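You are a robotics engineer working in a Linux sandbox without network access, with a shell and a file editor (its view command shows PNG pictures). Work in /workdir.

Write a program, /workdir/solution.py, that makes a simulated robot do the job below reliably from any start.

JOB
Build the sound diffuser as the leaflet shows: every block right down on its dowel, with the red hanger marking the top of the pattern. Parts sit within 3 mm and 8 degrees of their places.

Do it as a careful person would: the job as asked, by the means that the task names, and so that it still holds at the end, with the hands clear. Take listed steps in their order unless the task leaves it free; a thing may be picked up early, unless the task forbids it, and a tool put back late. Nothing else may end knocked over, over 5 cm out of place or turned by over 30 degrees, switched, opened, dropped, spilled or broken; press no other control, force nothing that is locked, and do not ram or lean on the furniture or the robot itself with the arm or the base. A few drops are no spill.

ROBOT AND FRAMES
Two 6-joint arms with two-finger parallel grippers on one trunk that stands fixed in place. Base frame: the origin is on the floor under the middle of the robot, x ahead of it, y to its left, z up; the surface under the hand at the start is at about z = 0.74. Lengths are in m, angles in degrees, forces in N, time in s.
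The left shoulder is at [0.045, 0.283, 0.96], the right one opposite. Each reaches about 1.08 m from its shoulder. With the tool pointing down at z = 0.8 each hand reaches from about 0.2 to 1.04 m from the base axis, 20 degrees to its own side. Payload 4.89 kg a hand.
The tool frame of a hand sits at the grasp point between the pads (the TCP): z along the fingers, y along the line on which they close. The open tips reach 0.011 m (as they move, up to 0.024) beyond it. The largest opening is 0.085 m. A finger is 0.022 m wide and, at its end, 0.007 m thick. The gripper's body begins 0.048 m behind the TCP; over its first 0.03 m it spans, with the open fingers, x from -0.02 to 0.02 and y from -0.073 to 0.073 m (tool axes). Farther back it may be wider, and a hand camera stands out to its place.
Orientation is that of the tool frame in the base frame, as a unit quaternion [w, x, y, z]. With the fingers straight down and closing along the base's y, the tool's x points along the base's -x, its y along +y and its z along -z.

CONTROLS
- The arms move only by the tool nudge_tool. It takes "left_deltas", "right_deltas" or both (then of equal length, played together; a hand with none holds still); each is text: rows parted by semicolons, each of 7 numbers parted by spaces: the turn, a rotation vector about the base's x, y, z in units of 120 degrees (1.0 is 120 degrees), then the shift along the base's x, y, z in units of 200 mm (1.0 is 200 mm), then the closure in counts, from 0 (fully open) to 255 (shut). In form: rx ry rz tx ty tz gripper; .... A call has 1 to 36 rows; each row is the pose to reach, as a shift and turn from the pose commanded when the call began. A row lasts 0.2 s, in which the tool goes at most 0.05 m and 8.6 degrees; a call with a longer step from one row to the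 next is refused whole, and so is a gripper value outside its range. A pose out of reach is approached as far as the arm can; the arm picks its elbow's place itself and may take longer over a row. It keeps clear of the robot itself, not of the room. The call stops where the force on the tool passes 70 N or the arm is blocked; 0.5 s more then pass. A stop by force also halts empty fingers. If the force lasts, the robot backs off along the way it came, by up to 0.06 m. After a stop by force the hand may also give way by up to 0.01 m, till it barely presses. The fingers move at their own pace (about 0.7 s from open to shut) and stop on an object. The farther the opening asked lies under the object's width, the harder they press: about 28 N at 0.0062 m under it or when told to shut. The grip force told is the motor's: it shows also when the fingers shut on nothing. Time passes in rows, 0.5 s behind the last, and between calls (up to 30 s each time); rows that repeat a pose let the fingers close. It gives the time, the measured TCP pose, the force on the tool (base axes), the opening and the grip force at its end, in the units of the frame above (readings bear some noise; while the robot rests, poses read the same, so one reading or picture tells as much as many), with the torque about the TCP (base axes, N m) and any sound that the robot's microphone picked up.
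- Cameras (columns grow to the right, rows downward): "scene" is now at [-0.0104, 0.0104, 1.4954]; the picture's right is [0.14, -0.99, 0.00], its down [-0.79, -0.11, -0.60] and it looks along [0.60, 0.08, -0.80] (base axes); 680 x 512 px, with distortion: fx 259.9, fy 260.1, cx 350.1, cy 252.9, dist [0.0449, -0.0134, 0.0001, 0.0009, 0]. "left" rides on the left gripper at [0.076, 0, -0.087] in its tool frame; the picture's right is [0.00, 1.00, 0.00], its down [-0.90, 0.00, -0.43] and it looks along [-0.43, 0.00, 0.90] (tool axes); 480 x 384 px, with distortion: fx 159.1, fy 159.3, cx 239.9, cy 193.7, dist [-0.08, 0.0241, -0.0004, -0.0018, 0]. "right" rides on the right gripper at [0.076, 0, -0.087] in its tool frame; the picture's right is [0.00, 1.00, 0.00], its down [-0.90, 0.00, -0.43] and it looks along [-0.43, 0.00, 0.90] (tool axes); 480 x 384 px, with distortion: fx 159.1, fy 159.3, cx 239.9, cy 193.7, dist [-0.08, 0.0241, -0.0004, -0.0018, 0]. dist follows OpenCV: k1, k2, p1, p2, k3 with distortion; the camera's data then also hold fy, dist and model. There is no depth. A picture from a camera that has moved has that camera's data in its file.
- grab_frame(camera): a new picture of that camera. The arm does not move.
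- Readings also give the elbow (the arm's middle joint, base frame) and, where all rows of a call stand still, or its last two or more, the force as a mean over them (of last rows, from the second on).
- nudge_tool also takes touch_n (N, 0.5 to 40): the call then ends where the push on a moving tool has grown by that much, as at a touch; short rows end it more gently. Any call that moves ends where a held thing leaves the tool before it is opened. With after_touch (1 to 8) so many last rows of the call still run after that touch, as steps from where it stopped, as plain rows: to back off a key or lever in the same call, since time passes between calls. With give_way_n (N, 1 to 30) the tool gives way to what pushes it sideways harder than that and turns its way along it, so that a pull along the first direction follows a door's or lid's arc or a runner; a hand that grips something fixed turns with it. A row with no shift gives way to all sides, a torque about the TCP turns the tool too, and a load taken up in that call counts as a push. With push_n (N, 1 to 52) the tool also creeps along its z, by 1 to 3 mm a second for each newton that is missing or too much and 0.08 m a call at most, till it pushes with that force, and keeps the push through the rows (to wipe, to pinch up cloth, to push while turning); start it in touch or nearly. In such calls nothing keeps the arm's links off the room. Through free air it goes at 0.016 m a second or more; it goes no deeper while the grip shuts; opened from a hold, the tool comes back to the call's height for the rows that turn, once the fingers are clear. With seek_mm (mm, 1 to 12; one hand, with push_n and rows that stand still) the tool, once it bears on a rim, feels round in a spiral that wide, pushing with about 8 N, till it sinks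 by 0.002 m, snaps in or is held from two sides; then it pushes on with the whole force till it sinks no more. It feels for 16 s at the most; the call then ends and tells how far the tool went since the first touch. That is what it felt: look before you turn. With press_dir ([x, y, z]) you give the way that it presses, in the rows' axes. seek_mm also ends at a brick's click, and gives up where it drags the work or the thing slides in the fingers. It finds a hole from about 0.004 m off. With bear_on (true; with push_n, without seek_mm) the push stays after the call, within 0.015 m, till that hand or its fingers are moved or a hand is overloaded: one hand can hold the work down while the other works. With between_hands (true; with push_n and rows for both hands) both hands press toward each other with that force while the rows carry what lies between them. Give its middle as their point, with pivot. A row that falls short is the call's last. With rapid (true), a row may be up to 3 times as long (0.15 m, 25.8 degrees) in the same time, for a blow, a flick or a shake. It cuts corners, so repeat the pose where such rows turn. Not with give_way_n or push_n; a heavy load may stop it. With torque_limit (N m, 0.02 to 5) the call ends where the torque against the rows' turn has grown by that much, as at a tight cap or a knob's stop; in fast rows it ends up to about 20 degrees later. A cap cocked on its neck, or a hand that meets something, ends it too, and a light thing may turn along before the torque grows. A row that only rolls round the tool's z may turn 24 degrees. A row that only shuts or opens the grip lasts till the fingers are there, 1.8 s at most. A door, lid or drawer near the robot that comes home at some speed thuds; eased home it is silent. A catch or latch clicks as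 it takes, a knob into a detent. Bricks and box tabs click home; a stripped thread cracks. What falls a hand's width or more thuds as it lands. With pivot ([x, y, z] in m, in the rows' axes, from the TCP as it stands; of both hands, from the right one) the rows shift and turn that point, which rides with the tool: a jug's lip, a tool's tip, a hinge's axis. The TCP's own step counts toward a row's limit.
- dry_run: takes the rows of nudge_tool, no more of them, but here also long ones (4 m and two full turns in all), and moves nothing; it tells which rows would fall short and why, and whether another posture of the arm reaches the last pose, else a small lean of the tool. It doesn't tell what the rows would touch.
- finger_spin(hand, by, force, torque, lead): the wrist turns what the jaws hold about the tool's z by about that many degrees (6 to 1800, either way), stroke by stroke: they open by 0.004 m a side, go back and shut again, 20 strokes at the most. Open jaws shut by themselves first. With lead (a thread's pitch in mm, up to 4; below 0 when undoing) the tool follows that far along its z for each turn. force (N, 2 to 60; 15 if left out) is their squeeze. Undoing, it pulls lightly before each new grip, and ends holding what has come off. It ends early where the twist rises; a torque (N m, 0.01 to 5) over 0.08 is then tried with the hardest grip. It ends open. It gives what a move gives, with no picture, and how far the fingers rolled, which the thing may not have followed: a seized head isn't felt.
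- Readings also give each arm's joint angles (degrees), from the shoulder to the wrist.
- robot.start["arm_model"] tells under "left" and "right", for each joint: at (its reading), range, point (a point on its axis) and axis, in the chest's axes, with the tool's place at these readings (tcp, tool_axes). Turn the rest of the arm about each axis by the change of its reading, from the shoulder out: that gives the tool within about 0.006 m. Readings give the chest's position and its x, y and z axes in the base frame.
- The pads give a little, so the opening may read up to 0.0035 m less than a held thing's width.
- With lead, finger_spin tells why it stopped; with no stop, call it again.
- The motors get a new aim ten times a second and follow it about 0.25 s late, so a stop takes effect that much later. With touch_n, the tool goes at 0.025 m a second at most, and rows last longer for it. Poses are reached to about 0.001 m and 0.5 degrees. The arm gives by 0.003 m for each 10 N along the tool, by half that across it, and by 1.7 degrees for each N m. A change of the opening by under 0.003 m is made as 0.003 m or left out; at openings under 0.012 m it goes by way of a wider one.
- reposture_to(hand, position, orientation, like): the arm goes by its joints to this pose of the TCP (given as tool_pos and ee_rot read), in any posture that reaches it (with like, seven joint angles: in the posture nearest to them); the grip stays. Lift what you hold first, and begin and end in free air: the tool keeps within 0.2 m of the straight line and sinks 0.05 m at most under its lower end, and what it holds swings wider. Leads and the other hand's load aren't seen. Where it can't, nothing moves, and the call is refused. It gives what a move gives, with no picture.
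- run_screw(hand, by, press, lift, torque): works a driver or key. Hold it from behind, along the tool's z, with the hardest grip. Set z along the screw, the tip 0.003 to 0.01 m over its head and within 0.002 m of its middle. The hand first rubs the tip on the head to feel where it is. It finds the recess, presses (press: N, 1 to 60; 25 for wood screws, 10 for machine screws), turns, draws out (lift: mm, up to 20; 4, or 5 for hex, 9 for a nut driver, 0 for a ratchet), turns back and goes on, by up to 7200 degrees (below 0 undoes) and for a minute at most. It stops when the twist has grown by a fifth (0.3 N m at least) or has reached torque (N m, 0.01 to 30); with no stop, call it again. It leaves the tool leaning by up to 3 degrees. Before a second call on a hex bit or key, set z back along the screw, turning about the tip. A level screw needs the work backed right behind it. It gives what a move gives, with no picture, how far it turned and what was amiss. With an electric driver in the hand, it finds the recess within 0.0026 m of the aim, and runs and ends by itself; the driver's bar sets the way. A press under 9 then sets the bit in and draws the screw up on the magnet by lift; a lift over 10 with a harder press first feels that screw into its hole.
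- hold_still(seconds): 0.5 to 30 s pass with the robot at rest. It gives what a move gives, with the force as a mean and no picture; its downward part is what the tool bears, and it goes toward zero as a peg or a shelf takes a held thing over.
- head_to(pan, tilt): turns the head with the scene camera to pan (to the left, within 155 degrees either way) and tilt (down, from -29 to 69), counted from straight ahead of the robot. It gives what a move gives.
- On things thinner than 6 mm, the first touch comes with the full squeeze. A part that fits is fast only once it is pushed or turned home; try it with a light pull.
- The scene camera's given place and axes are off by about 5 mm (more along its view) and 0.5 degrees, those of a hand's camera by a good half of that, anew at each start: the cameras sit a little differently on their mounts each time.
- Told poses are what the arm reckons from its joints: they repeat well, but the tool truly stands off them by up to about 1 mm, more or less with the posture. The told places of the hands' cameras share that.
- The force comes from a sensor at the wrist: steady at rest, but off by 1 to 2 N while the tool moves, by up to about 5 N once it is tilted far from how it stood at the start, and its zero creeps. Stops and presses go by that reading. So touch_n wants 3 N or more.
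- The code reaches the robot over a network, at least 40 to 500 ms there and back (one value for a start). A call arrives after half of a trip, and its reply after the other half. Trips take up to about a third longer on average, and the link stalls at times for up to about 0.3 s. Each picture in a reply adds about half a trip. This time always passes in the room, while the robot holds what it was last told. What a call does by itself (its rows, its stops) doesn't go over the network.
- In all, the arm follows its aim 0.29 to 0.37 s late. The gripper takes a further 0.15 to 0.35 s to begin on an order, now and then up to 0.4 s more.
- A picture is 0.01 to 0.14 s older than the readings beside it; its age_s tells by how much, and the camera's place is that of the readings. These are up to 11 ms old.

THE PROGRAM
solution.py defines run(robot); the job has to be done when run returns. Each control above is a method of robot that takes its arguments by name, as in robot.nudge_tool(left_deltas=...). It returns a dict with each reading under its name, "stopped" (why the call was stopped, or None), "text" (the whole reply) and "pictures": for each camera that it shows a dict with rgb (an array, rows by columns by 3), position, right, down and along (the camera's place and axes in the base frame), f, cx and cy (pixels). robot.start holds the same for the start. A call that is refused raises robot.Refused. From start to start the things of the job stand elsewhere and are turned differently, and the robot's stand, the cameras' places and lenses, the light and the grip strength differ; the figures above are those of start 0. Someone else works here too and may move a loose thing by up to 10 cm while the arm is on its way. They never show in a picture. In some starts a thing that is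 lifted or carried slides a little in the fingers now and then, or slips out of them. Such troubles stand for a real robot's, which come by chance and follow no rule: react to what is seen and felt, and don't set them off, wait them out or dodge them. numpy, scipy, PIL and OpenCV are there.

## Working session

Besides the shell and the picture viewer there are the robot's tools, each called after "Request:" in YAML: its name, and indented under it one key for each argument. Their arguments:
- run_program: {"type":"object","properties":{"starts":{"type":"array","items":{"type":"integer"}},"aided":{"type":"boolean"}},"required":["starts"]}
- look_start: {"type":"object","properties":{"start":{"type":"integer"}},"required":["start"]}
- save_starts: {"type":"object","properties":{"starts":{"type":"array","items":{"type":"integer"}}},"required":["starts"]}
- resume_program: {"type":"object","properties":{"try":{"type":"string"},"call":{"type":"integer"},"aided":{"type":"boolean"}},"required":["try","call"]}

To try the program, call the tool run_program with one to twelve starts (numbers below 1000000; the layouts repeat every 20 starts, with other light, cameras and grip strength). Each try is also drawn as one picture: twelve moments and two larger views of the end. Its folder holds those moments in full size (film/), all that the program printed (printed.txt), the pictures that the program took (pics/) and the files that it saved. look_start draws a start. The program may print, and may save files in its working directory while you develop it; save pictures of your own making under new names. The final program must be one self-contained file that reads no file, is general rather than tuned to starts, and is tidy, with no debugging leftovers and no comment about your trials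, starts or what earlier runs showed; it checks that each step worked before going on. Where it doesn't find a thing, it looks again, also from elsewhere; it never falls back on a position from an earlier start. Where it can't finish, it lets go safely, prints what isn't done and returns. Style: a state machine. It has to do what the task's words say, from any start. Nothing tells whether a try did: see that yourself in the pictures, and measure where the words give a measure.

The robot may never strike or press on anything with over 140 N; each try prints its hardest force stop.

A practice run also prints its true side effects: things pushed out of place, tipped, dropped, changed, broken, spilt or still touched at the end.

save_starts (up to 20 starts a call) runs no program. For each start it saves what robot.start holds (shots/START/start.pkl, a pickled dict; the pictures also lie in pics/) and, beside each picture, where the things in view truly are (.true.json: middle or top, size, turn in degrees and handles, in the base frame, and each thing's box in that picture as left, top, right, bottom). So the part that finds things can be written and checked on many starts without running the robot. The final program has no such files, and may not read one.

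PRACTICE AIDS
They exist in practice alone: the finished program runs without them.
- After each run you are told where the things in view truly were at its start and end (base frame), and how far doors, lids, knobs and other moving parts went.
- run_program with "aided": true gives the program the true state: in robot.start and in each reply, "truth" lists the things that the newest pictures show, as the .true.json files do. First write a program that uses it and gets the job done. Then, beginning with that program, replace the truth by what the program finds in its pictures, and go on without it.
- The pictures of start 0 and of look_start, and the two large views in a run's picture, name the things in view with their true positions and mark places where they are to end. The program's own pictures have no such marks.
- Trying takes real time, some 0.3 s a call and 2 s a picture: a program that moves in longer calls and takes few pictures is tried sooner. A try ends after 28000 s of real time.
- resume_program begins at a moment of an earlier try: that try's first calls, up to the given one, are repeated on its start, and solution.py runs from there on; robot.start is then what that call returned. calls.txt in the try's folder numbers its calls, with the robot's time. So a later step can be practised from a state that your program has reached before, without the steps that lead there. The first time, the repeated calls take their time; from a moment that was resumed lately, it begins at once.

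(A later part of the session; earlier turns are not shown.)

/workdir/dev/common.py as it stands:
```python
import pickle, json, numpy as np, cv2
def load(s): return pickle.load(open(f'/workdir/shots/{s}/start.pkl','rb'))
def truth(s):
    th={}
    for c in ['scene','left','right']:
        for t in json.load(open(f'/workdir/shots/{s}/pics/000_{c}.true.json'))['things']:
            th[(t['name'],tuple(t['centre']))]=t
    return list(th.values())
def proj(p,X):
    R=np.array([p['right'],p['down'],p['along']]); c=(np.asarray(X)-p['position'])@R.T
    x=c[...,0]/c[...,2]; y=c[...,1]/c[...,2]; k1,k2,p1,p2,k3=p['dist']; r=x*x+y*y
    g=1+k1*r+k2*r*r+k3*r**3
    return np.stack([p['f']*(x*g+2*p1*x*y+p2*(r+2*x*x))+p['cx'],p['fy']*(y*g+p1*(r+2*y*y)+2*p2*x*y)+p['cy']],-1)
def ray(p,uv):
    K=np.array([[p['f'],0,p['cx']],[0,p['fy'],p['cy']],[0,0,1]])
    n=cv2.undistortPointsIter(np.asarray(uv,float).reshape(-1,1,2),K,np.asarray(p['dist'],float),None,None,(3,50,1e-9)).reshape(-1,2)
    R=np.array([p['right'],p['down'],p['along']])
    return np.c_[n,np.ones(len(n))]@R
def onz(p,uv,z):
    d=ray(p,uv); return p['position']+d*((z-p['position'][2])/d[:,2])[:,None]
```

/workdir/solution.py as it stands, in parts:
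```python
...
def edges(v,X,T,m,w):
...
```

```bash
mkdir -p /workdir/dev/parts; cd /workdir/dev/parts; cat > 1_geometry.py <<'E'
"""Builds the sound diffuser with the right arm, as a state machine.

The robot finds the table, the leaflet and the board, reads the plan from the leaflet and sets the
blocks on their dowels colour by colour, in the leaflet's order. Things are modelled as boxes, whose
poses are fitted to the pictures; every move is checked against these boxes before it is made.
Lengths are in metres, angles in radians, and poses are 4 x 4 matrices in the base frame.
"""
import itertools
from collections import namedtuple
from functools import lru_cache

import cv2
import numpy as np
from scipy import ndimage
from scipy.optimize import linear_sum_assignment
from scipy.spatial.transform import Rotation

# ---------------------------------------------------------------------------------------- the kit

TABLE_Z = 0.74
BLOCK_SIDE = 0.039
BLOCK_HEIGHT = {"white": 0.025, "orange": 0.050, "blue": 0.075, "brown": 0.100}  # in building order
HOLE_RADIUS = 0.0045
GRID = 4
PITCH = 0.040
BOARD_SIDE = 0.185
RIM_WIDTH = 0.012
FLOOR_Z, RIM_Z, DOWEL_Z = 0.020, 0.028, 0.033  # over the board's underside
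DOWEL_WIDTH = 0.008
HANGER_MIDDLE, HANGER_SIZE = (0.0, 0.1065, 0.019), (0.040, 0.028, 0.003)
SHEET_SIZE = (0.420, 0.297)
SHEET_LEAN = np.radians(58)
PLAN_MIDDLE, PLAN_PITCH = (0.140, 0.060), 0.0195  # on the sheet, from the middle of its lower edge

# --------------------------------------------------------------------------------------- geometry

DEG = np.pi / 180
X_AXIS, Y_AXIS, UP = np.eye(3)
Box = namedtuple("Box", "pose half")


def turn(vector):
    return cv2.Rodrigues(np.asarray(vector, float))[0]


def turn_vector(rotation):
    return Rotation.from_matrix(rotation).as_rotvec()


def pose_of(point=(0, 0, 0), rotation=np.eye(3)):
    pose = np.eye(4)
    pose[:3, :3], pose[:3, 3] = rotation, point
    return pose


def invert(pose):
    return pose_of(-pose[:3, 3] @ pose[:3, :3], pose[:3, :3].T)


def apply(pose, points):
    return np.asarray(points) @ pose[:3, :3].T + pose[:3, 3]


def shifted(pose, shift):
    return pose_of(pose[:3, 3] + shift, pose[:3, :3])


def stepped(pose, step):
    """The pose after a shift and a turn, both along its own axes."""
    return pose @ pose_of(step[:3], turn(step[3:]))


def step_between(start, end):
    change = invert(start) @ end
    return np.r_[change[:3, 3], turn_vector(change[:3, :3])]


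def distance(a, b):
    return np.linalg.norm(a[:3, 3] - b[:3, 3])


def angle(a, b):
    return np.arccos(np.clip((np.sum(a[:3, :3] * b[:3, :3]) - 1) / 2, -1, 1))


def unit(vectors):
    return vectors / np.maximum(np.linalg.norm(vectors, axis=-1, keepdims=True), 1e-12)


def wrapped(turned):
    return (turned + np.pi) % (2 * np.pi) - np.pi


def heading(vector):
    return np.arctan2(vector[1], vector[0])


def lattice(*ticks):
    return np.stack(np.meshgrid(*ticks, indexing="ij"), -1).reshape(-1, len(ticks))


def box_between(low, high):
    low, high = np.asarray(low, float), np.asarray(high, float)
    return Box(pose_of((low + high) / 2), np.abs(high - low) / 2)


def moved(pose, boxes):
    return [Box(pose @ box.pose, box.half) for box in boxes]


def box_corners(box):
    return apply(box.pose, lattice(*[(-1, 1)] * 3) * box.half)


def box_shell(box, spacing):
    """Points on the faces of a box, its edges and corners included."""
    points = lattice(*[np.linspace(-1, 1, int(np.ceil(2 * h / spacing)) + 1) for h in box.half])
    return apply(box.pose, points[np.abs(points).max(1) > 0.999] * box.half)


def box_distance(box, points):
    """How far each point is from the box; below zero inside it."""
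    beyond = np.abs((points - box.pose[:3, 3]) @ box.pose[:3, :3]) - box.half
    return np.linalg.norm(np.maximum(beyond, 0), axis=-1) + np.minimum(beyond.max(-1), 0)


def hidden(eye, points, boxes):
    """Which of the points lie behind one of the boxes."""
    behind = np.zeros(len(points), bool)
    rays = points - eye
    for box in boxes:
        origin = (eye - box.pose[:3, 3]) @ box.pose[:3, :3]
        way = rays @ box.pose[:3, :3] + 1e-12
        first, second = (-box.half - origin) / way, (box.half - origin) / way
        enter, leave = np.minimum(first, second).max(1), np.maximum(first, second).min(1)
        behind |= (enter < leave) & (enter < 0.995) & (leave > 0)
    return behind


# ------------------------------------------------------------------------------ models of things

# A point on an edge, the edge's direction, and the two vectors that span its faces from there.
Edges = namedtuple("Edges", "point along span_a span_b")


def edge_points(lines, spacing):
    """Edges from lines, each given as its middle, half of its run and the spans of its faces."""
    rows = []
    for middle, half_run, span_a, span_b in lines:
        count = max(4, int(2 * np.linalg.norm(half_run) / spacing))
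        for share in np.linspace(-1, 1, count + 2)[1:-1]:
            rows.append([middle + share * half_run, unit(half_run), span_a, span_b])
    return Edges(*np.array(rows).transpose(1, 0, 2))


@lru_cache(maxsize=None)
def block_shape(colour):
    """A block's half sizes, edges, points on its faces with their normals, and points within it."""
    half = np.array([BLOCK_SIDE, BLOCK_SIDE, BLOCK_HEIGHT[colour]]) / 2
    lines, skin, normals = [], [], []
    for k in range(3):
        run, a, b = np.roll(np.diag(half), k, axis=0)
        lines += [(i * a + j * b, run, -2 * i * a, -2 * j * b) for i in (-1, 1) for j in (-1, 1)]
        for sign, (i, j) in itertools.product((-1, 1), lattice(*[np.linspace(-0.7, 0.7, 4)] * 2)):
            skin.append(sign * run + i * a + j * b)
            normals.append(sign * unit(run))
    body = lattice(*[np.linspace(-0.85, 0.85, 4)] * 2, np.linspace(-0.9, 0.9, 5)) * half
    return half, edge_points(lines, 0.004), np.array(skin), np.array(normals), body


class Block:
    """Its frame is at its middle, with z pointing away from the face that has the hole."""

    def __init__(self, colour, pose):
        self.colour, self.pose = colour, pose
        self.half, self.edges, self.skin, self.normals, self.body = block_shape(colour)

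    def boxes(self):
        return [Box(self.pose, self.half)]

    def height(self):
        """Its extent along the vertical, as it is turned now."""
        return 2 * np.abs(self.pose[2, :3]) @ self.half

    def is_upright(self):
        return self.pose[2, 2] > np.cos(20 * DEG)


class Board:
    """Its frame is under its middle, with y toward the hanger. Cells are (row, column) of the plan."""

    colour = "wood"

    def __init__(self, pose):
        self.pose = pose
        self.filled = {}
        lines = []
        for quarter in range(4):
            out, run = turn(quarter * 90 * DEG * UP).T[:2]
            for half, inward, depth in ((BOARD_SIDE / 2, -1, RIM_Z),
                                        (BOARD_SIDE / 2 - RIM_WIDTH, 1, RIM_Z - FLOOR_Z)):
                lines.append((half * out + RIM_Z * UP, half * run, inward * RIM_WIDTH * out, -depth * UP))
        self.edges = edge_points(lines, 0.005)
        self.skin = self.edges.point + self.edges.span_a / 2
        self.normals = np.tile(UP, (len(self.skin), 1))

    @staticmethod
    def cells():
        return list(itertools.product(range(GRID), repeat=2))

    @staticmethod
    def spot(cell):
        return np.array([cell[1] - (GRID - 1) / 2, (GRID - 1) / 2 - cell[0], 0]) * PITCH

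    def seat(self, cell, colour):
        """The pose of a block that is right down on this cell's dowel."""
        return self.pose @ pose_of(self.spot(cell) + (FLOOR_Z + BLOCK_HEIGHT[colour] / 2) * UP)

    def blocks(self):
        return [Block(colour, self.seat(cell, colour)) for cell, colour in self.filled.items()]

    def boxes(self):
        outer, inner = BOARD_SIDE / 2, BOARD_SIDE / 2 - RIM_WIDTH
        boxes = [box_between((-outer, -outer, 0), (outer, outer, FLOOR_Z)),
                 Box(pose_of(HANGER_MIDDLE), np.array(HANGER_SIZE) / 2)]
        for quarter in range(4):
            rim = box_between((inner, -outer, 0), (outer, outer, RIM_Z))
            boxes += moved(pose_of(rotation=turn(quarter * 90 * DEG * UP)), [rim])
        return moved(self.pose, boxes)

    def dowels(self):
        half = np.array([DOWEL_WIDTH, DOWEL_WIDTH, DOWEL_Z]) / 2
        return moved(self.pose, [Box(pose_of(self.spot(cell) + half[2] * UP), half)
                                 for cell in self.cells() if cell not in self.filled])


class Leaflet:
    """Its frame is at the middle of its lower edge, with y up the sheet and z out of the print."""

    colour = "white"

    def __init__(self, pose):
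        self.pose = pose
        across, up, back = SHEET_SIZE[0] * X_AXIS, SHEET_SIZE[1] * Y_AXIS, -0.1 * UP
        self.edges = edge_points([(0 * up, across / 2, up, back), (up, across / 2, -up, back),
                                  ((up + across) / 2, up / 2, -across, back),
                                  ((up - across) / 2, up / 2, across, back)], 0.008)
        self.skin = self.edges.point + 0.012 * unit(self.edges.span_a)
        self.normals = np.tile(UP, (len(self.skin), 1))

    def boxes(self):
        width, height = SHEET_SIZE
        return moved(self.pose, [box_between((-width / 2, 0, -0.25), (width / 2, height, 0))])


class Table:
    """Its frame is at the middle of its top. The edges that face away from the robot count as walls."""

    def __init__(self, pose, half):
        self.pose, self.half = pose, np.asarray(half)

    def boxes(self):
        boxes = [box_between((*(-self.half - 0.02), -0.1), (*(self.half + 0.02), 0))]
        robot = invert(self.pose)[:2, 3]
        for axis, sign in itertools.product((0, 1), (-1, 1)):
            if sign * robot[axis] < -0.5 * self.half[axis]:
                low, high = np.full(3, -2.0), np.full(3, 2.0)
                low[axis], high[axis] = sign * self.half[axis], sign * (self.half[axis] + 0.5)
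                boxes.append(box_between(low, high))
        return moved(self.pose, boxes)

    def inset(self, points):
        """How far inside the top's outline the points are."""
        return (self.half - np.abs(apply(invert(self.pose), points)[..., :2])).min(-1)


def finger_reach(gap):
    """How far the finger tips stand beyond the TCP; the fingers swing on links."""
    return np.sqrt(0.05715 ** 2 - (gap / 2 - 0.005) ** 2) - 0.0321


def finger_boxes(gap):
    """The fingers, their links and the palm, in the tool's frame."""
    inner, tip = gap / 2, finger_reach(gap)
    boxes = [box_between((-0.02, -0.03, -0.1), (0.02, 0.03, -0.048))]
    for side in (-1, 1):
        for width, near, far, back, front in (
                (0.011, inner, inner + 0.007, tip - 0.007, tip),
                (0.011, inner, inner + 0.0135, tip - 0.042, tip - 0.007),
                (0.016, inner, inner + 0.032, tip - 0.058, tip - 0.042),
                (0.020, 0.015, max(inner + 0.032, 0.068), -0.095, tip - 0.058)):
            boxes.append(box_between((-width, side * near, back), (width, side * far, front)))
    return boxes


@lru_cache(maxsize=None)
def hand_balls(gap_mm):
    """The whole hand, with its camera, as points and radii in the tool's frame."""
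    camera = box_between((0.035, -0.022, -0.125), (0.097, 0.022, -0.082))
    housing = box_between((-0.055, -0.022, -0.120), (-0.028, 0.022, -0.080))
    shell = np.vstack([box_shell(box, 0.012) for box in finger_boxes(gap_mm / 1000) + [camera, housing]])
    spine = np.outer(np.arange(-0.115, -0.29, -0.025), UP)
    return np.vstack([shell, spine]), np.r_[np.zeros(len(shell)), np.full(len(spine), 0.042)]


E
cat > 2_vision.py <<'E'
# ---------------------------------------------------------------------------------------- pictures

# Each material in light and in shade, as RGB in percent of the grey mat's colour.
SWATCHES = {
    "mat": [(115, 115, 115), (103, 103, 103), (92, 92, 92), (78, 78, 77), (62, 61, 60), (48, 47, 46)],
    "green": [(88, 100, 92), (78, 89, 82), (70, 80, 74), (60, 68, 63), (47, 54, 49)],
    "wood": [(165, 140, 112), (147, 123, 97), (137, 111, 84), (120, 99, 79), (109, 86, 63), (86, 66, 45)],
    "red": [(127, 62, 60), (133, 52, 48), (95, 36, 33)],
    "white": [(182, 171, 167), (150, 148, 148), (148, 139, 133), (127, 118, 111), (109, 101, 95),
              (82, 75, 68), (60, 55, 48)],
    "orange": [(146, 102, 68), (147, 96, 56), (153, 95, 48), (120, 74, 37), (92, 54, 24), (69, 42, 21),
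               (56, 35, 20)],
    "blue": [(92, 108, 131), (76, 93, 119), (63, 83, 112), (48, 64, 86), (37, 50, 67), (32, 41, 53),
             (26, 32, 39)],
    "brown": [(88, 73, 71), (70, 55, 52), (63, 45, 39), (48, 34, 29), (39, 25, 19), (33, 24, 19),
              (22, 16, 13)],
    "unseen": [(20, 20, 20), (10, 10, 10)],
}
LABEL = {name: index for index, name in enumerate(SWATCHES)}
BLOCK_LABELS = [LABEL[colour] for colour in BLOCK_HEIGHT]


def tint(rgb):
    """Two hue axes and one of brightness, scaled by how much they vary on one material."""
    red, green, blue = np.moveaxis(np.log(np.asarray(rgb, np.float32) + 4), -1, 0)
    return np.stack([(red - green) / 0.04, (green - blue) / 0.06, green / 0.2], -1)


class View:
    """A picture with its camera, the boxes that block its sight and, once labelled, its materials."""

    def __init__(self, picture, mount=np.eye(4)):
        self.rgb = picture["rgb"].astype(np.float32)
        self.size = np.array(self.rgb.shape[1::-1])
        self.focal = np.array([picture["f"], picture.get("fy", picture["f"])])
        self.centre = np.array([picture["cx"], picture["cy"]])
        self.distortion = np.array(picture.get("dist", np.zeros(5)), float)
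        axes = np.column_stack([picture["right"], picture["down"], picture["along"]])
        self.told = pose_of(picture["position"], Rotation.from_matrix(axes).as_matrix())
        self.pose = self.told @ mount
        self.blockers = []
        self.tool = self.labels = self.grey = None

    @property
    def eye(self):
        return self.pose[:3, 3]

    def project(self, points):
        """Pixels of the points; those that the lens can't show land far outside the picture."""
        local = (points - self.eye) @ self.pose[:3, :3]
        depth = np.maximum(local[..., 2], 1e-3)
        x, y = local[..., 0] / depth, local[..., 1] / depth
        k1, k2, p1, p2, k3 = self.distortion
        r = np.minimum(x * x + y * y, 5.0)
        gain = 1 + r * (k1 + r * (k2 + r * k3))
        bent = np.stack([x * gain + 2 * p1 * x * y + p2 * (r + 2 * x * x),
                         y * gain + 2 * p2 * x * y + p1 * (r + 2 * y * y)], -1)
        return np.where(local[..., 2:] > 0.01, bent * self.focal + self.centre, -1e4)

    def shows(self, pixels, border=3):
        return ((pixels > border) & (pixels < self.size - 1 - border)).all(-1)

    def sees(self, points, boxes=()):
        return self.shows(self.project(points)) & ~hidden(self.eye, points, [*self.blockers, *boxes])

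    def colours(self, pixels):
        flat = np.clip(pixels, -10, 1000).astype(np.float32).reshape(len(pixels), -1, 2)
        found = cv2.remap(self.rgb, flat[..., 0], flat[..., 1], cv2.INTER_CUBIC,
                          borderMode=cv2.BORDER_REPLICATE)
        return found.reshape(*pixels.shape[:-1], 3)

    def labels_at(self, pixels):
        x, y = np.moveaxis(np.clip(np.rint(pixels), 0, self.size - 1).astype(int), -1, 0)
        return np.where(self.shows(pixels, 0), self.labels[y, x], LABEL["unseen"])

    def rays(self, pixels):
        lens = np.array([[self.focal[0], 0, self.centre[0]], [0, self.focal[1], self.centre[1]], [0, 0, 1]])
        flat = cv2.undistortPointsIter(pixels.astype(float).reshape(-1, 1, 2), lens, self.distortion,
                                       None, None, (cv2.TERM_CRITERIA_COUNT, 20, 0)).reshape(-1, 2)
        return unit(np.c_[flat, np.ones(len(flat))] @ self.pose[:3, :3].T)

    def covered_by(self, boxes, step=4):
        """A mask of the pixels whose rays meet one of the boxes."""
        columns, rows = (np.arange(0, n, step) + (step - 1) / 2 for n in self.size)
        ends = self.eye + 2 * self.rays(lattice(rows, columns)[:, ::-1])
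        coarse = hidden(self.eye, ends, boxes).reshape(len(rows), len(columns)).astype(np.uint8)
        return cv2.resize(coarse, tuple(map(int, self.size)), interpolation=cv2.INTER_NEAREST) > 0

    def label(self, grey):
        """Names each pixel's material, given the colour that the mat has in this picture."""
        self.grey = grey
        names = [name for name, shades in SWATCHES.items() for _ in shades]
        swatches = tint(np.minimum(np.vstack(list(SWATCHES.values())) * grey / 100, 255))
        pixels = tint(cv2.GaussianBlur(self.rgb, (0, 0), 0.8))
        nearest = ((swatches ** 2).sum(1) - 2 * pixels @ swatches.T).argmin(-1)
        self.labels = np.array([LABEL[name] for name in names], np.uint8)[nearest]
        if self.blockers:
            self.labels[self.covered_by(self.blockers)] = LABEL["unseen"]

    def mat_colour(self, points, boxes=()):
        """The colour of the well lit mat, from points that lie on it; None if too few are seen."""
        points = points[self.sees(points, boxes)]
        if len(points) < 60:
            return None
        colours = np.maximum(self.colours(self.project(points)), 1)
        hues = tint(colours)[:, :2]
        company = (np.linalg.norm(hues[:, None] - hues[None, ::4], axis=-1) < 0.8).sum(1)
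        colours = colours[np.linalg.norm(hues - hues[company.argmax()], axis=1) < 1.2]
        colour = np.median(colours, 0)
        return colour * np.percentile(colours[:, 1], 65) / colour[1]


# ------------------------------------------------------------------------ fitting poses to edges

PROFILE_STEP = 0.25  # pixels
EDGE_CONTRAST = 7.0  # grey levels per pixel

# Edge points of a thing in one view: where they are on it, where they project, their normals in the
# picture, and the strength of the picture's edges at the offsets along these normals.
Scan = namedtuple("Scan", "view point pixel normal offsets strength")


def scan_edges(thing, view, boxes, reach):
    """Scans across those edges of a thing that the view should show, each by `reach` pixels."""
    point = apply(thing.pose, thing.edges.point)
    along, span_a, span_b = (vectors @ thing.pose[:3, :3].T for vectors in thing.edges[1:])
    pixel = view.project(point)
    tangent = unit(view.project(point + 0.001 * along) - pixel)
    normal = tangent[:, ::-1] * (1, -1)
    usable, faced = view.shows(pixel), np.zeros(len(point), bool)
    for span, other in ((span_a, span_b), (span_b, span_a)):
        facing = ((view.eye - point) * other).sum(1) < 0
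        width = ((view.project(point + 0.1 * span) - pixel) * normal).sum(1) * 10
        inside = view.labels_at(pixel + 2 * normal * np.sign(width)[:, None])
        stranger = np.isin(inside, BLOCK_LABELS) & (inside != LABEL[thing.colour])
        usable &= ~facing | (np.abs(width) > 2.5)
        faced |= facing & ~(stranger & (thing.colour != "wood"))
    keep = np.flatnonzero(usable & faced)
    keep = keep[~hidden(view.eye, point[keep], [*view.blockers, *boxes])]
    if len(keep) < 4:
        return None
    offsets = np.arange(-reach - 0.75, reach + 0.76, PROFILE_STEP)
    pixels = (pixel[keep, None, None] + offsets[:, None, None] * normal[keep, None, None]
              + np.array([-1.2, 0, 1.2])[:, None] * tangent[keep, None, None])
    profile = view.colours(pixels).mean(2)
    slope = profile[:, 4:] - profile[:, :-4]
    shade = slope.mean(-1, keepdims=True)
    strength = np.sqrt(shade[..., 0] ** 2 + 2 * ((slope - shade) ** 2).sum(-1))
    strength *= np.sqrt(120 / (profile.mean((1, 2))[:, None].clip(0) + 15))
    return Scan(view, thing.edges.point[keep], pixel[keep], normal[keep], offsets[2:-2], strength)


def ridges(scan):
    middle = scan.strength[:, 1:-1]
    peak = (middle > scan.strength[:, :-2]) & (middle >= scan.strength[:, 2:]) & (middle > EDGE_CONTRAST)
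    return np.pad(peak, ((0, 0), (1, 1)))


def nearest_edges(scan):
    """The offset of the best edge in each scan line, and whether there is one."""
    merit = ridges(scan) * scan.strength / (1 + (scan.offsets / 1.5) ** 2)
    lines, best = np.arange(len(merit)), merit.argmax(1).clip(1, len(scan.offsets) - 2)
    before, at, after = (scan.strength[lines, best + k] for k in (-1, 0, 1))
    fine = 0.5 * (before - after) / np.minimum(before - 2 * at + after, -1e-6)
    return scan.offsets[best] + PROFILE_STEP * fine.clip(-1, 1), merit.max(1) > 0


def pixel_rates(scan, pose, frame):
    """How fast the points cross their scan lines as they take a step along the axes of `frame`."""
    point = apply(pose, scan.point)
    pixel = scan.view.project(point)
    rate = np.column_stack([((scan.view.project(point + 1e-4 * axis) - pixel) * scan.normal).sum(1) / 1e-4
                            for axis in frame[:3, :3].T])
    return np.c_[rate, np.cross(apply(invert(frame), point), rate)]


def edge_weights(errors, found):
    return found / (0.25 ** 2 + errors ** 2)


def snap_to_edges(thing, views, boxes, spread, random):
    """Moves the thing, within about `spread`, to where most of its edges meet edges in the pictures."""
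    scans = [scan for scan in (scan_edges(thing, view, boxes, 9) for view in views) if scan]
    if not scans:
        return
    rates = np.vstack([pixel_rates(scan, thing.pose, thing.pose) for scan in scans]).astype(np.float32)
    merit = np.vstack([ridges(scan) * scan.strength / (scan.strength + 12) for scan in scans])
    merit = ndimage.gaussian_filter1d(merit, 0.7 / PROFILE_STEP, axis=1, mode="constant") * 7
    lines, best = np.arange(len(merit)), np.zeros(6)
    for share, count in ((1.0, 1500), (0.35, 500), (0.12, 300)):
        steps = best + np.r_[np.zeros((1, 6)), random.normal(size=(count, 6)) * spread * share]
        index = (steps.astype(np.float32) @ rates.T - scans[0].offsets[0]) / PROFILE_STEP + 0.5
        score = merit[lines, index.astype(int).clip(0, merit.shape[1] - 1)].mean(1)
        best = steps[(score - 0.004 * ((steps / spread) ** 2).sum(1)).argmax()]
    thing.pose = stepped(thing.pose, best)


def fit_pose(thing, views, boxes, spread, search=True):
    """Fits the thing's pose, which is known to about `spread` along and about its own axes.

    Returns the share of its edge points in sight that lie on an edge, and how many are in sight.
    """
    spread, expected = np.asarray(spread, float), thing.pose
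    if search:
        snap_to_edges(thing, views, boxes, spread, np.random.default_rng(0))
    for last in (False, False, False, True):
        scans = [scan for scan in (scan_edges(thing, view, boxes, 2) for view in views) if scan]
        if not scans:
            thing.pose = expected
            return 0.0, 0
        errors, found = map(np.concatenate, zip(*map(nearest_edges, scans)))
        if last:
            return np.mean(found & (np.abs(errors) < 0.8)), len(errors)
        rates = np.vstack([pixel_rates(scan, thing.pose, thing.pose) for scan in scans])
        step, drift = np.zeros(6), step_between(expected, thing.pose)
        for _ in range(4):
            weighted = rates.T * edge_weights(errors - rates @ step, found) / 6
            step = np.linalg.solve(weighted @ rates + np.diag(spread ** -2),
                                   weighted @ errors - drift / spread ** 2)
        thing.pose = stepped(thing.pose, step)


def resting_spread(thing, shift, yaw, lift=0.0003):
    """The spread of a thing that rests flat: it may only be shifted sideways and turned about z."""
    vertical = np.abs(thing.pose[2, :3]) > 0.7
    return np.r_[np.where(vertical, lift, shift), np.where(vertical, yaw, 0.05 * DEG)]


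def colour_match(thing, views, boxes):
    """The share of the thing's surface in sight that has its colour, and how many points are in sight."""
    points, normals = apply(thing.pose, thing.skin), thing.normals @ thing.pose[:3, :3].T
    right = total = count = 0
    for view in views:
        facing = (unit(view.eye - points) * normals).sum(1)
        labels = view.labels_at(view.project(points))
        seen = (facing > 0.2) & (labels != LABEL["unseen"]) & view.sees(points, boxes)
        right += facing[seen & (labels == LABEL[thing.colour])].sum()
        total += facing[seen].sum()
        count += seen.sum()
    return right / max(total, 1e-9), count


def fit_mount(board, views, mount):
    """Fits how the hand camera truly sits, and the board's pose, to views from several sides.

    Returns the correction to the camera's told pose and the share of edge points that agree.
    """
    spread = np.r_[resting_spread(board, 0.02, 3 * DEG, 1e-5), [0.003] * 3, [0.4 * DEG] * 3]
    expected = board.pose
    for first in (True, False, False):
        marks = []
        for view in views:
            seen = Board(board.pose)
            if first:
                fit_pose(seen, [view], [], resting_spread(board, 0.003, DEG, 0.002))
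            scan = scan_edges(seen, view, [], 2)
            if scan:
                offset, found = nearest_edges(scan)
                marks.append((scan, scan.pixel + offset[:, None] * scan.normal, found))
        if not marks:
            return mount, 0.0
        found = np.concatenate([found for _, _, found in marks])
        for softness in (8, 4, 2, 1, 1):
            errors = np.concatenate([((pixel - scan.view.project(apply(board.pose, scan.point)))
                                      * scan.normal).sum(1) for scan, pixel, _ in marks])
            rates = np.vstack([np.c_[pixel_rates(scan, board.pose, board.pose),
                                     -pixel_rates(scan, board.pose, scan.view.pose)] for scan, _, _ in marks])
            weighted = rates.T * edge_weights(errors / softness, found) / 6
            drift = np.r_[step_between(expected, board.pose), step_between(np.eye(4), mount)]
            step = np.linalg.solve(weighted @ rates + np.diag(spread ** -2),
                                   weighted @ errors - drift / spread ** 2)
            board.pose, mount = stepped(board.pose, step[:6]), stepped(mount, step[6:])
            for view in views:
                view.pose = view.told @ mount
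    return mount, np.mean(found & (np.abs(errors) < 0.8))


E
cat > 3_finding.py <<'E'
# ---------------------------------------------------------------------------------- finding things

MAP_CELL = 0.004


def evidence_for(colour):
    """What each material in a pixel says about a thing of this colour being on its ray."""
    votes = np.full(len(LABEL), -1.0, np.float32)
    votes[BLOCK_LABELS] = -0.2
    votes[LABEL["unseen"]] = 0
    votes[LABEL[colour]] = 1
    return votes


def evidence(labels, votes):
    """The mean vote over the views (the first axis of `labels`) that see each point."""
    witnesses = (labels != LABEL["unseen"]).sum(0)
    return votes[labels].sum(0) / np.maximum(witnesses, min(len(labels), 1.5))


class TableMap:
    """A grid over the table top, on which the views are laid at any height."""

    def __init__(self, table, views):
        self.table, self.views = table, views
        ticks = [np.arange(-half, half, MAP_CELL) for half in table.half]
        self.points = apply(table.pose, lattice(*ticks, [0])).reshape(len(ticks[0]), len(ticks[1]), 3)

    def labels(self, height):
        return np.array([view.labels_at(view.project(self.points + height * UP)) for view in self.views])

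    def match(self, parts, yaws):
        """Slides a template over the table. Its parts are (map, weight, middle, size) of rectangles.

        Returns the best score at each grid point and the template's rotation for that score.
        """
        reach = max(np.linalg.norm(np.abs(middle) + np.divide(size, 2)) for _, _, middle, size in parts)
        ticks = np.arange(-int(reach / MAP_CELL) - 1, int(reach / MAP_CELL) + 2) * MAP_CELL
        scores = []
        for yaw in yaws:
            local = lattice(ticks, ticks) @ turn(yaw * UP)[:2, :2]
            score = 0
            for layer, weight, middle, size in parts:
                cover = np.clip((np.divide(size, 2) - np.abs(local - middle)) / MAP_CELL + 0.5, 0, 1).prod(1)
                kernel = (weight * cover / cover.sum()).reshape(len(ticks), -1)
                score = score + cv2.filter2D(layer.astype(np.float32), -1, kernel,
                                             borderType=cv2.BORDER_CONSTANT)
            scores.append(score)
        return np.max(scores, 0), np.asarray(yaws)[np.argmax(scores, 0)]

    def peaks(self, scores, yaws, least, apart):
        """The poses on the table at the local bests of a match, best first."""
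        peak = (scores == ndimage.maximum_filter(scores, int(apart / MAP_CELL))) & (scores > least)
        return [pose_of(self.points[i, j], self.table.pose[:3, :3] @ turn(yaws[i, j] * UP))
                for i, j in np.argwhere(peak)[np.argsort(-scores[peak])]]


def find_table(view):
    """The green table, and points on the grey mat that lies on it; None if the view doesn't show them."""
    ticks = np.arange(0.0, 1.4, 0.005), np.arange(-0.8, 0.8, 0.005)
    points = lattice(*ticks, [TABLE_Z]).reshape(len(ticks[0]), len(ticks[1]), 3)
    pixels = view.project(points)
    shades = tint(cv2.GaussianBlur(np.maximum(view.colours(pixels), 0), (0, 0), 1.0))
    shades -= np.median(shades[view.shows(pixels)], 0)
    green = view.shows(pixels) & (shades[..., 0] < -3.8) & (shades[..., 1] > -1.2) & (shades[..., 2] > -5)
    patches, count = ndimage.label(ndimage.binary_opening(green, iterations=1))
    if not count:
        return None
    areas = np.bincount(patches.ravel())[1:]
    green = np.isin(patches, 1 + np.flatnonzero(areas > 0.08 * areas.max()))
    middle, size, yaw = cv2.minAreaRect(points[green][:, :2].astype(np.float32))
    if min(size) < 0.35 or max(size) > 1.2:
        return None
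    table = Table(pose_of((*middle, TABLE_Z), turn(yaw * DEG * UP)), np.divide(size, 2))
    grey = view.mat_colour(points[(table.inset(points) > 0.03) & ~green & (shades[..., 0] < -1)][::5])
    if grey is None:
        return None
    view.label(grey)
    on_mat = (view.labels_at(pixels) == LABEL["mat"]) & (table.inset(points) > 0.03)
    return table, points[ndimage.binary_erosion(on_mat, iterations=2)][::3]


def find_board(table, views, filled=None, loose=()):
    """The board, by its wooden rim and red hanger; None if the views don't show it."""
    grid = TableMap(table, views)
    on_rim = grid.labels(RIM_Z)
    wood = evidence(on_rim, evidence_for("wood"))
    around = np.isin(grid.labels(0), (LABEL["mat"], LABEL["green"])).mean(0)
    parts = []
    for axis, sign in itertools.product(np.eye(2), (-1, 1)):
        size = RIM_WIDTH * axis + BOARD_SIDE * (1 - axis)
        parts += [(wood, 0.25, sign * axis * (BOARD_SIDE - RIM_WIDTH) / 2, size),
                  (wood, -0.1, sign * axis * (BOARD_SIDE / 2 + RIM_WIDTH), size),
                  (around, 0.05, sign * axis * (BOARD_SIDE / 2 + 2 * RIM_WIDTH), size)]
    hanger = lattice(*[np.linspace(-0.4, 0.4, 5)] * 2, [0]) * HANGER_SIZE + HANGER_MIDDLE
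    for pose in grid.peaks(*grid.match(parts, np.arange(0, 90, 3) * DEG), 0.35, 0.1)[:3]:
        sides = [stepped(pose, np.r_[0, 0, 0, quarter * 90 * DEG * UP]) for quarter in range(4)]
        red = [np.mean([view.labels_at(view.project(apply(side, hanger))) == LABEL["red"] for view in views])
               for side in sides]
        if max(red) > 0.06 and sorted(red)[-2] < 0.3 * max(red):
            board = Board(sides[int(np.argmax(red))])
            board.filled = dict(filled or {})
            boxes = [box for block in [*board.blocks(), *loose] for box in block.boxes()]
            fit_pose(board, views, boxes, resting_spread(board, 0.003, 1.5 * DEG))
            return board
    return None


def find_leaflet(table, view):
    """The leaflet, by its white lower edge on the table; None if the view doesn't show it."""
    grid = TableMap(table, [view])
    labels = grid.labels(0)[0]
    paper, ground = labels == LABEL["white"], np.isin(labels, (LABEL["mat"], LABEL["green"]))
    layer, width = paper.astype(float) - ground, SHEET_SIZE[0]
    parts = [(layer, 0.5, (0, 0.012), (width, 0.016)), (layer, -0.3, (0, -0.012), (width, 0.016)),
             (layer, -0.1, (width / 2 + 0.02, 0.008), (0.03, 0.012)),
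             (layer, -0.1, (-width / 2 - 0.02, 0.008), (0.03, 0.012))]
    away = heading(apply(invert(table.pose), table.pose[:3, 3] + X_AXIS)) - 90 * DEG
    best = None
    for pose in grid.peaks(*grid.match(parts, away + np.arange(-90, 90, 2) * DEG), 0.35, 0.1)[:2]:
        leaflet = Leaflet(pose @ pose_of(rotation=turn(SHEET_LEAN * X_AXIS)))
        support, _ = fit_pose(leaflet, [view], [], [0.008, 0.003, 0.004, DEG, 0.5 * DEG, 0.7 * DEG])
        if support > 0.35 and (best is None or support > best[0]):
            best = support, leaflet
    return best and best[1]


def read_plan(leaflet, view, boxes):
    """The colour of each cell in the leaflet's plan from above; None if it can't be read for sure."""
    colours = list(BLOCK_HEIGHT)
    cells = np.array([Board.spot(cell)[:2] for cell in Board.cells()]) / PITCH
    dots = lattice(*[(-0.27, 0, 0.27)] * 2)
    layout = np.vstack([cells, [(0, GRID / 2 + 0.6)]])[:, None] + dots
    guesses = lattice(*[np.arange(-0.02, 0.0201, 0.002)] * 2, (0.94, 1, 1.06))
    flat = PLAN_MIDDLE + guesses[:, None, None, :2] + layout * PLAN_PITCH * guesses[:, 2, None, None, None]
    points = apply(leaflet.pose, np.pad(flat, ((0, 0),) * 3 + ((0, 1),)))
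    shades = tint(np.maximum(view.colours(view.project(points)), 0) / view.grey * 140) - tint([140] * 3)
    tiles, hanger = shades[:, :-1], shades[:, -1]
    mottle = np.linalg.norm(tiles - tiles.mean(2, keepdims=True), axis=-1).mean((1, 2))
    variety = tiles.mean(2).std(1).sum(-1)
    redness = (hanger[..., 0] - 1.5 * hanger[..., 1]).mean(1)
    best = np.argmax(variety + 0.3 * redness - 3 * mottle)
    if redness[best] < 4 or not view.sees(points[best, :-1].reshape(-1, 3), boxes).all():
        return None
    tiles = np.median(tiles[best], 1)
    inks = tint([PLAN_INKS[colour] for colour in colours])
    misfit = np.linalg.norm((tiles - tiles.mean(0))[:, None] - (inks - inks.mean(0)), axis=-1)
    chosen = linear_sum_assignment(np.repeat(misfit, GRID, axis=1))[1] // GRID
    if (chosen != misfit.argmin(1)).any():
        return None
    return {cell: colours[k] for cell, k in zip(Board.cells(), chosen)}


E
cat > ../build.sh <<'E'
#!/bin/bash
# build.sh [extra files]: joins the parts into solution.py
cd /workdir; cat dev/parts/*.py > dev/sol.py; cat dev/sol.py "$@" > solution.py
E
chmod +x ../build.sh; cd /workdir; cat dev/parts/*.py > dev/sol.py
cat > dev/t1.py <<'E'
import sys,time; sys.path.insert(0,'/workdir/dev')
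from common import load,truth,pickle
from sol import *
PAL=np.array([(150,150,150),(60,140,60),(120,200,230),(0,0,255),(255,255,255),(0,130,255),(220,100,0),(40,50,110),(0,0,0)],np.uint8)
def draw(view,things,scale=1):
    im=cv2.resize(view.rgb[...,::-1].astype(np.uint8),None,fx=scale,fy=scale,interpolation=cv2.INTER_CUBIC)
    for t in things:
        s=scan_edges(t,view,[],2)
        if s:
            o,f=nearest_edges(s)
            for p,k in zip(s.pixel,f&(abs(o)<.8)): cv2.circle(im,tuple(np.rint((p+.5)*scale-.5).astype(int).tolist()),0 if scale<3 else 1,(0,255,0) if k else (255,0,255),-1)
    return im
if __name__=='__main__':
  ims=[]
  for s in range(20):
    t0=time.time(); v=View(load(s)['pictures']['scene']); r=find_table(v)
    if r is None: print(s,'no table'); continue
    table,mat=r; b=find_board(table,[v]); lf=find_leaflet(table,v); th=truth(s)[0]
    c=np.array(th['centre'])-turn(th['yaw']*DEG*UP)@[0,.014,0]; uv=lambda p:np.array([p[0]-p[1],p[0]+p[1]])/2**.5
    print(s,'table',uv(table.pose[:3,3]).round(3),(2*table.half).round(3),round(heading(table.pose[:3,0])/DEG,1),len(table.boxes()),len(mat),v.grey.round(),
      'board',b and (((b.pose[:2,3]-c[:2])*1000).round(),round(heading(b.pose[:3,0])/DEG-th['yaw'])),'leaf',lf and ((uv(lf.pose[:3,3])-uv(table.pose[:3,3])).round(3),lf.pose[2,3].round(3),round(heading(lf.pose[:3,0])/DEG,1),round(np.arcsin(lf.pose[2,1])/DEG,1)),'%.1fs'%(time.time()-t0))
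    if s in(3,5,7,8): ims.append(np.vstack([draw(v,[x for x in(b,lf) if x])[90:380,160:540],PAL[v.labels][90:380,160:540]]))
  cv2.imwrite('/workdir/pics/a.png',cv2.resize(np.hstack(ims),None,fx=1.25,fy=1.25))
E
python3 dev/t1.py
```

```text
0 table [0.453 0.536] [0.626 0.778] 45.0 3 1015 [116. 118. 109.] board (array([-7., -3.]), -1) leaf (array([-0.074,  0.115]), np.float64(0.744), np.float64(-44.6), np.float64(60.3)) 2.0s
1 table [0.562 0.486] [0.626 0.785] 45.0 3 1056 [112. 109.  97.] board (array([ 5., -0.]), 0) leaf (array([-0.051,  0.12 ]), np.float64(0.739), np.float64(-42.2), np.float64(59.6)) 1.8s
2 table [0.559 0.532] [0.612 0.771] 45.0 3 954 [130. 134. 124.] board (array([-12.,  -2.]), 0) leaf (array([-0.05 ,  0.118]), np.float64(0.737), np.float64(-43.3), np.float64(58.6)) 1.8s
3 table [0.612 0.578] [0.619 0.778] 45.0 3 1085 [157. 148. 130.] board (array([ -8., -17.]), 0) leaf (array([-0.108,  0.108]), np.float64(0.745), np.float64(-48.0), np.float64(59.6)) 1.8s
4 table [0.512 0.496] [0.632 0.796] 45.9 3 1193 [115. 111.  96.] board (array([-7.,  6.]), 0) leaf (array([-0.074,  0.119]), np.float64(0.741), np.float64(-44.3), np.float64(60.0)) 1.8s
5 table [0.552 0.532] [0.619 0.778] 45.0 3 995 [88. 90. 82.] board (array([-9., -6.]), 0) leaf (array([-0.098,  0.108]), np.float64(0.743), np.float64(-44.7), np.float64(59.7)) 1.7s
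6 table [0.504 0.493] [0.626 0.787] 45.6 3 1228 [119. 115.  99.] board (array([-3.,  2.]), 1) leaf (array([-0.079,  0.126]), np.float64(0.737), np.float64(-43.6), np.float64(59.5)) 1.8s
7 table [0.556 0.531] [0.616 0.773] 44.6 3 977 [92. 90. 77.] board (array([-14.,  -1.]), 0) leaf (array([0.023, 0.104]), np.float64(0.737), np.float64(-45.4), np.float64(59.2)) 1.8s
8 table [0.5  0.53] [0.615 0.76 ] 45.0 3 1020 [114. 115. 109.] board (array([ -9., -10.]), -1) leaf (array([-0.012,  0.079]), np.float64(0.735), np.float64(-44.9), np.float64(59.2)) 1.7s
9 table [0.507 0.476] [0.612 0.774] 45.0 3 1085 [111. 108.  94.] board (array([-10., -12.]), 0) leaf (array([-0.085,  0.111]), np.float64(0.743), np.float64(-46.7), np.float64(59.4)) 1.9s
10 table [0.492 0.479] [0.613 0.77 ] 45.7 3 976 [124. 117.  99.] board (array([-16.,  -3.]), 0) leaf (array([-0.055,  0.114]), np.float64(0.738), np.float64(-43.4), np.float64(58.8)) 1.6s
11 table [0.505 0.528] [0.616 0.776] 45.3 3 1061 [100. 105.  96.] board (array([-2., -0.]), 0) leaf (array([-0.053,  0.106]), np.float64(0.741), np.float64(-44.2), np.float64(59.7)) 1.7s
12 table [0.451 0.488] [0.622 0.774] 45.0 3 1061 [113. 114. 106.] board (array([1., 8.]), 0) leaf (array([-0.025,  0.119]), np.float64(0.744), np.float64(-47.0), np.float64(60.2)) 1.8s
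13 table [0.466 0.54 ] [0.629 0.784] 44.7 3 1149 [113. 109.  97.] board (array([-6., -2.]), 0) leaf (array([-0.043,  0.124]), np.float64(0.741), np.float64(-46.1), np.float64(60.1)) 1.8s
14 table [0.55  0.483] [0.612 0.774] 45.0 3 1015 [136. 129. 110.] board (array([-10.,  -4.]), 0) leaf (array([0.032, 0.1  ]), np.float64(0.737), np.float64(-42.1), np.float64(60.2)) 1.8s
15 table [0.466 0.489] [0.623 0.783] 45.3 3 1164 [109. 107.  93.] board (array([ 1., -8.]), 0) leaf (array([-0.068,  0.115]), np.float64(0.743), np.float64(-44.7), np.float64(59.2)) 1.7s
16 table [0.495 0.486] [0.619 0.771] 45.0 3 862 [107. 102.  84.] board (array([-10.,   1.]), 0) leaf (array([-0.101,  0.113]), np.float64(0.739), np.float64(-43.1), np.float64(60.3)) 1.8s
17 table [0.458 0.47 ] [0.608 0.767] 45.0 3 1022 [160. 156. 135.] board (array([-14., -17.]), 0) leaf (array([-0.041,  0.128]), np.float64(0.739), np.float64(-45.6), np.float64(59.2)) 1.8s
18 table [0.495 0.49 ] [0.619 0.771] 45.0 3 1042 [146. 140. 121.] board (array([-17.,   7.]), 0) leaf (array([-0.   ,  0.119]), np.float64(0.732), np.float64(-47.1), np.float64(58.8)) 1.8s
19 table [0.499 0.488] [0.622 0.778] 45.0 3 1009 [124. 115.  98.] board (array([-10.,  16.]), 0) leaf (array([-0.071,  0.118]), np.float64(0.741), np.float64(-47.4), np.float64(60.1)) 1.9s
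```

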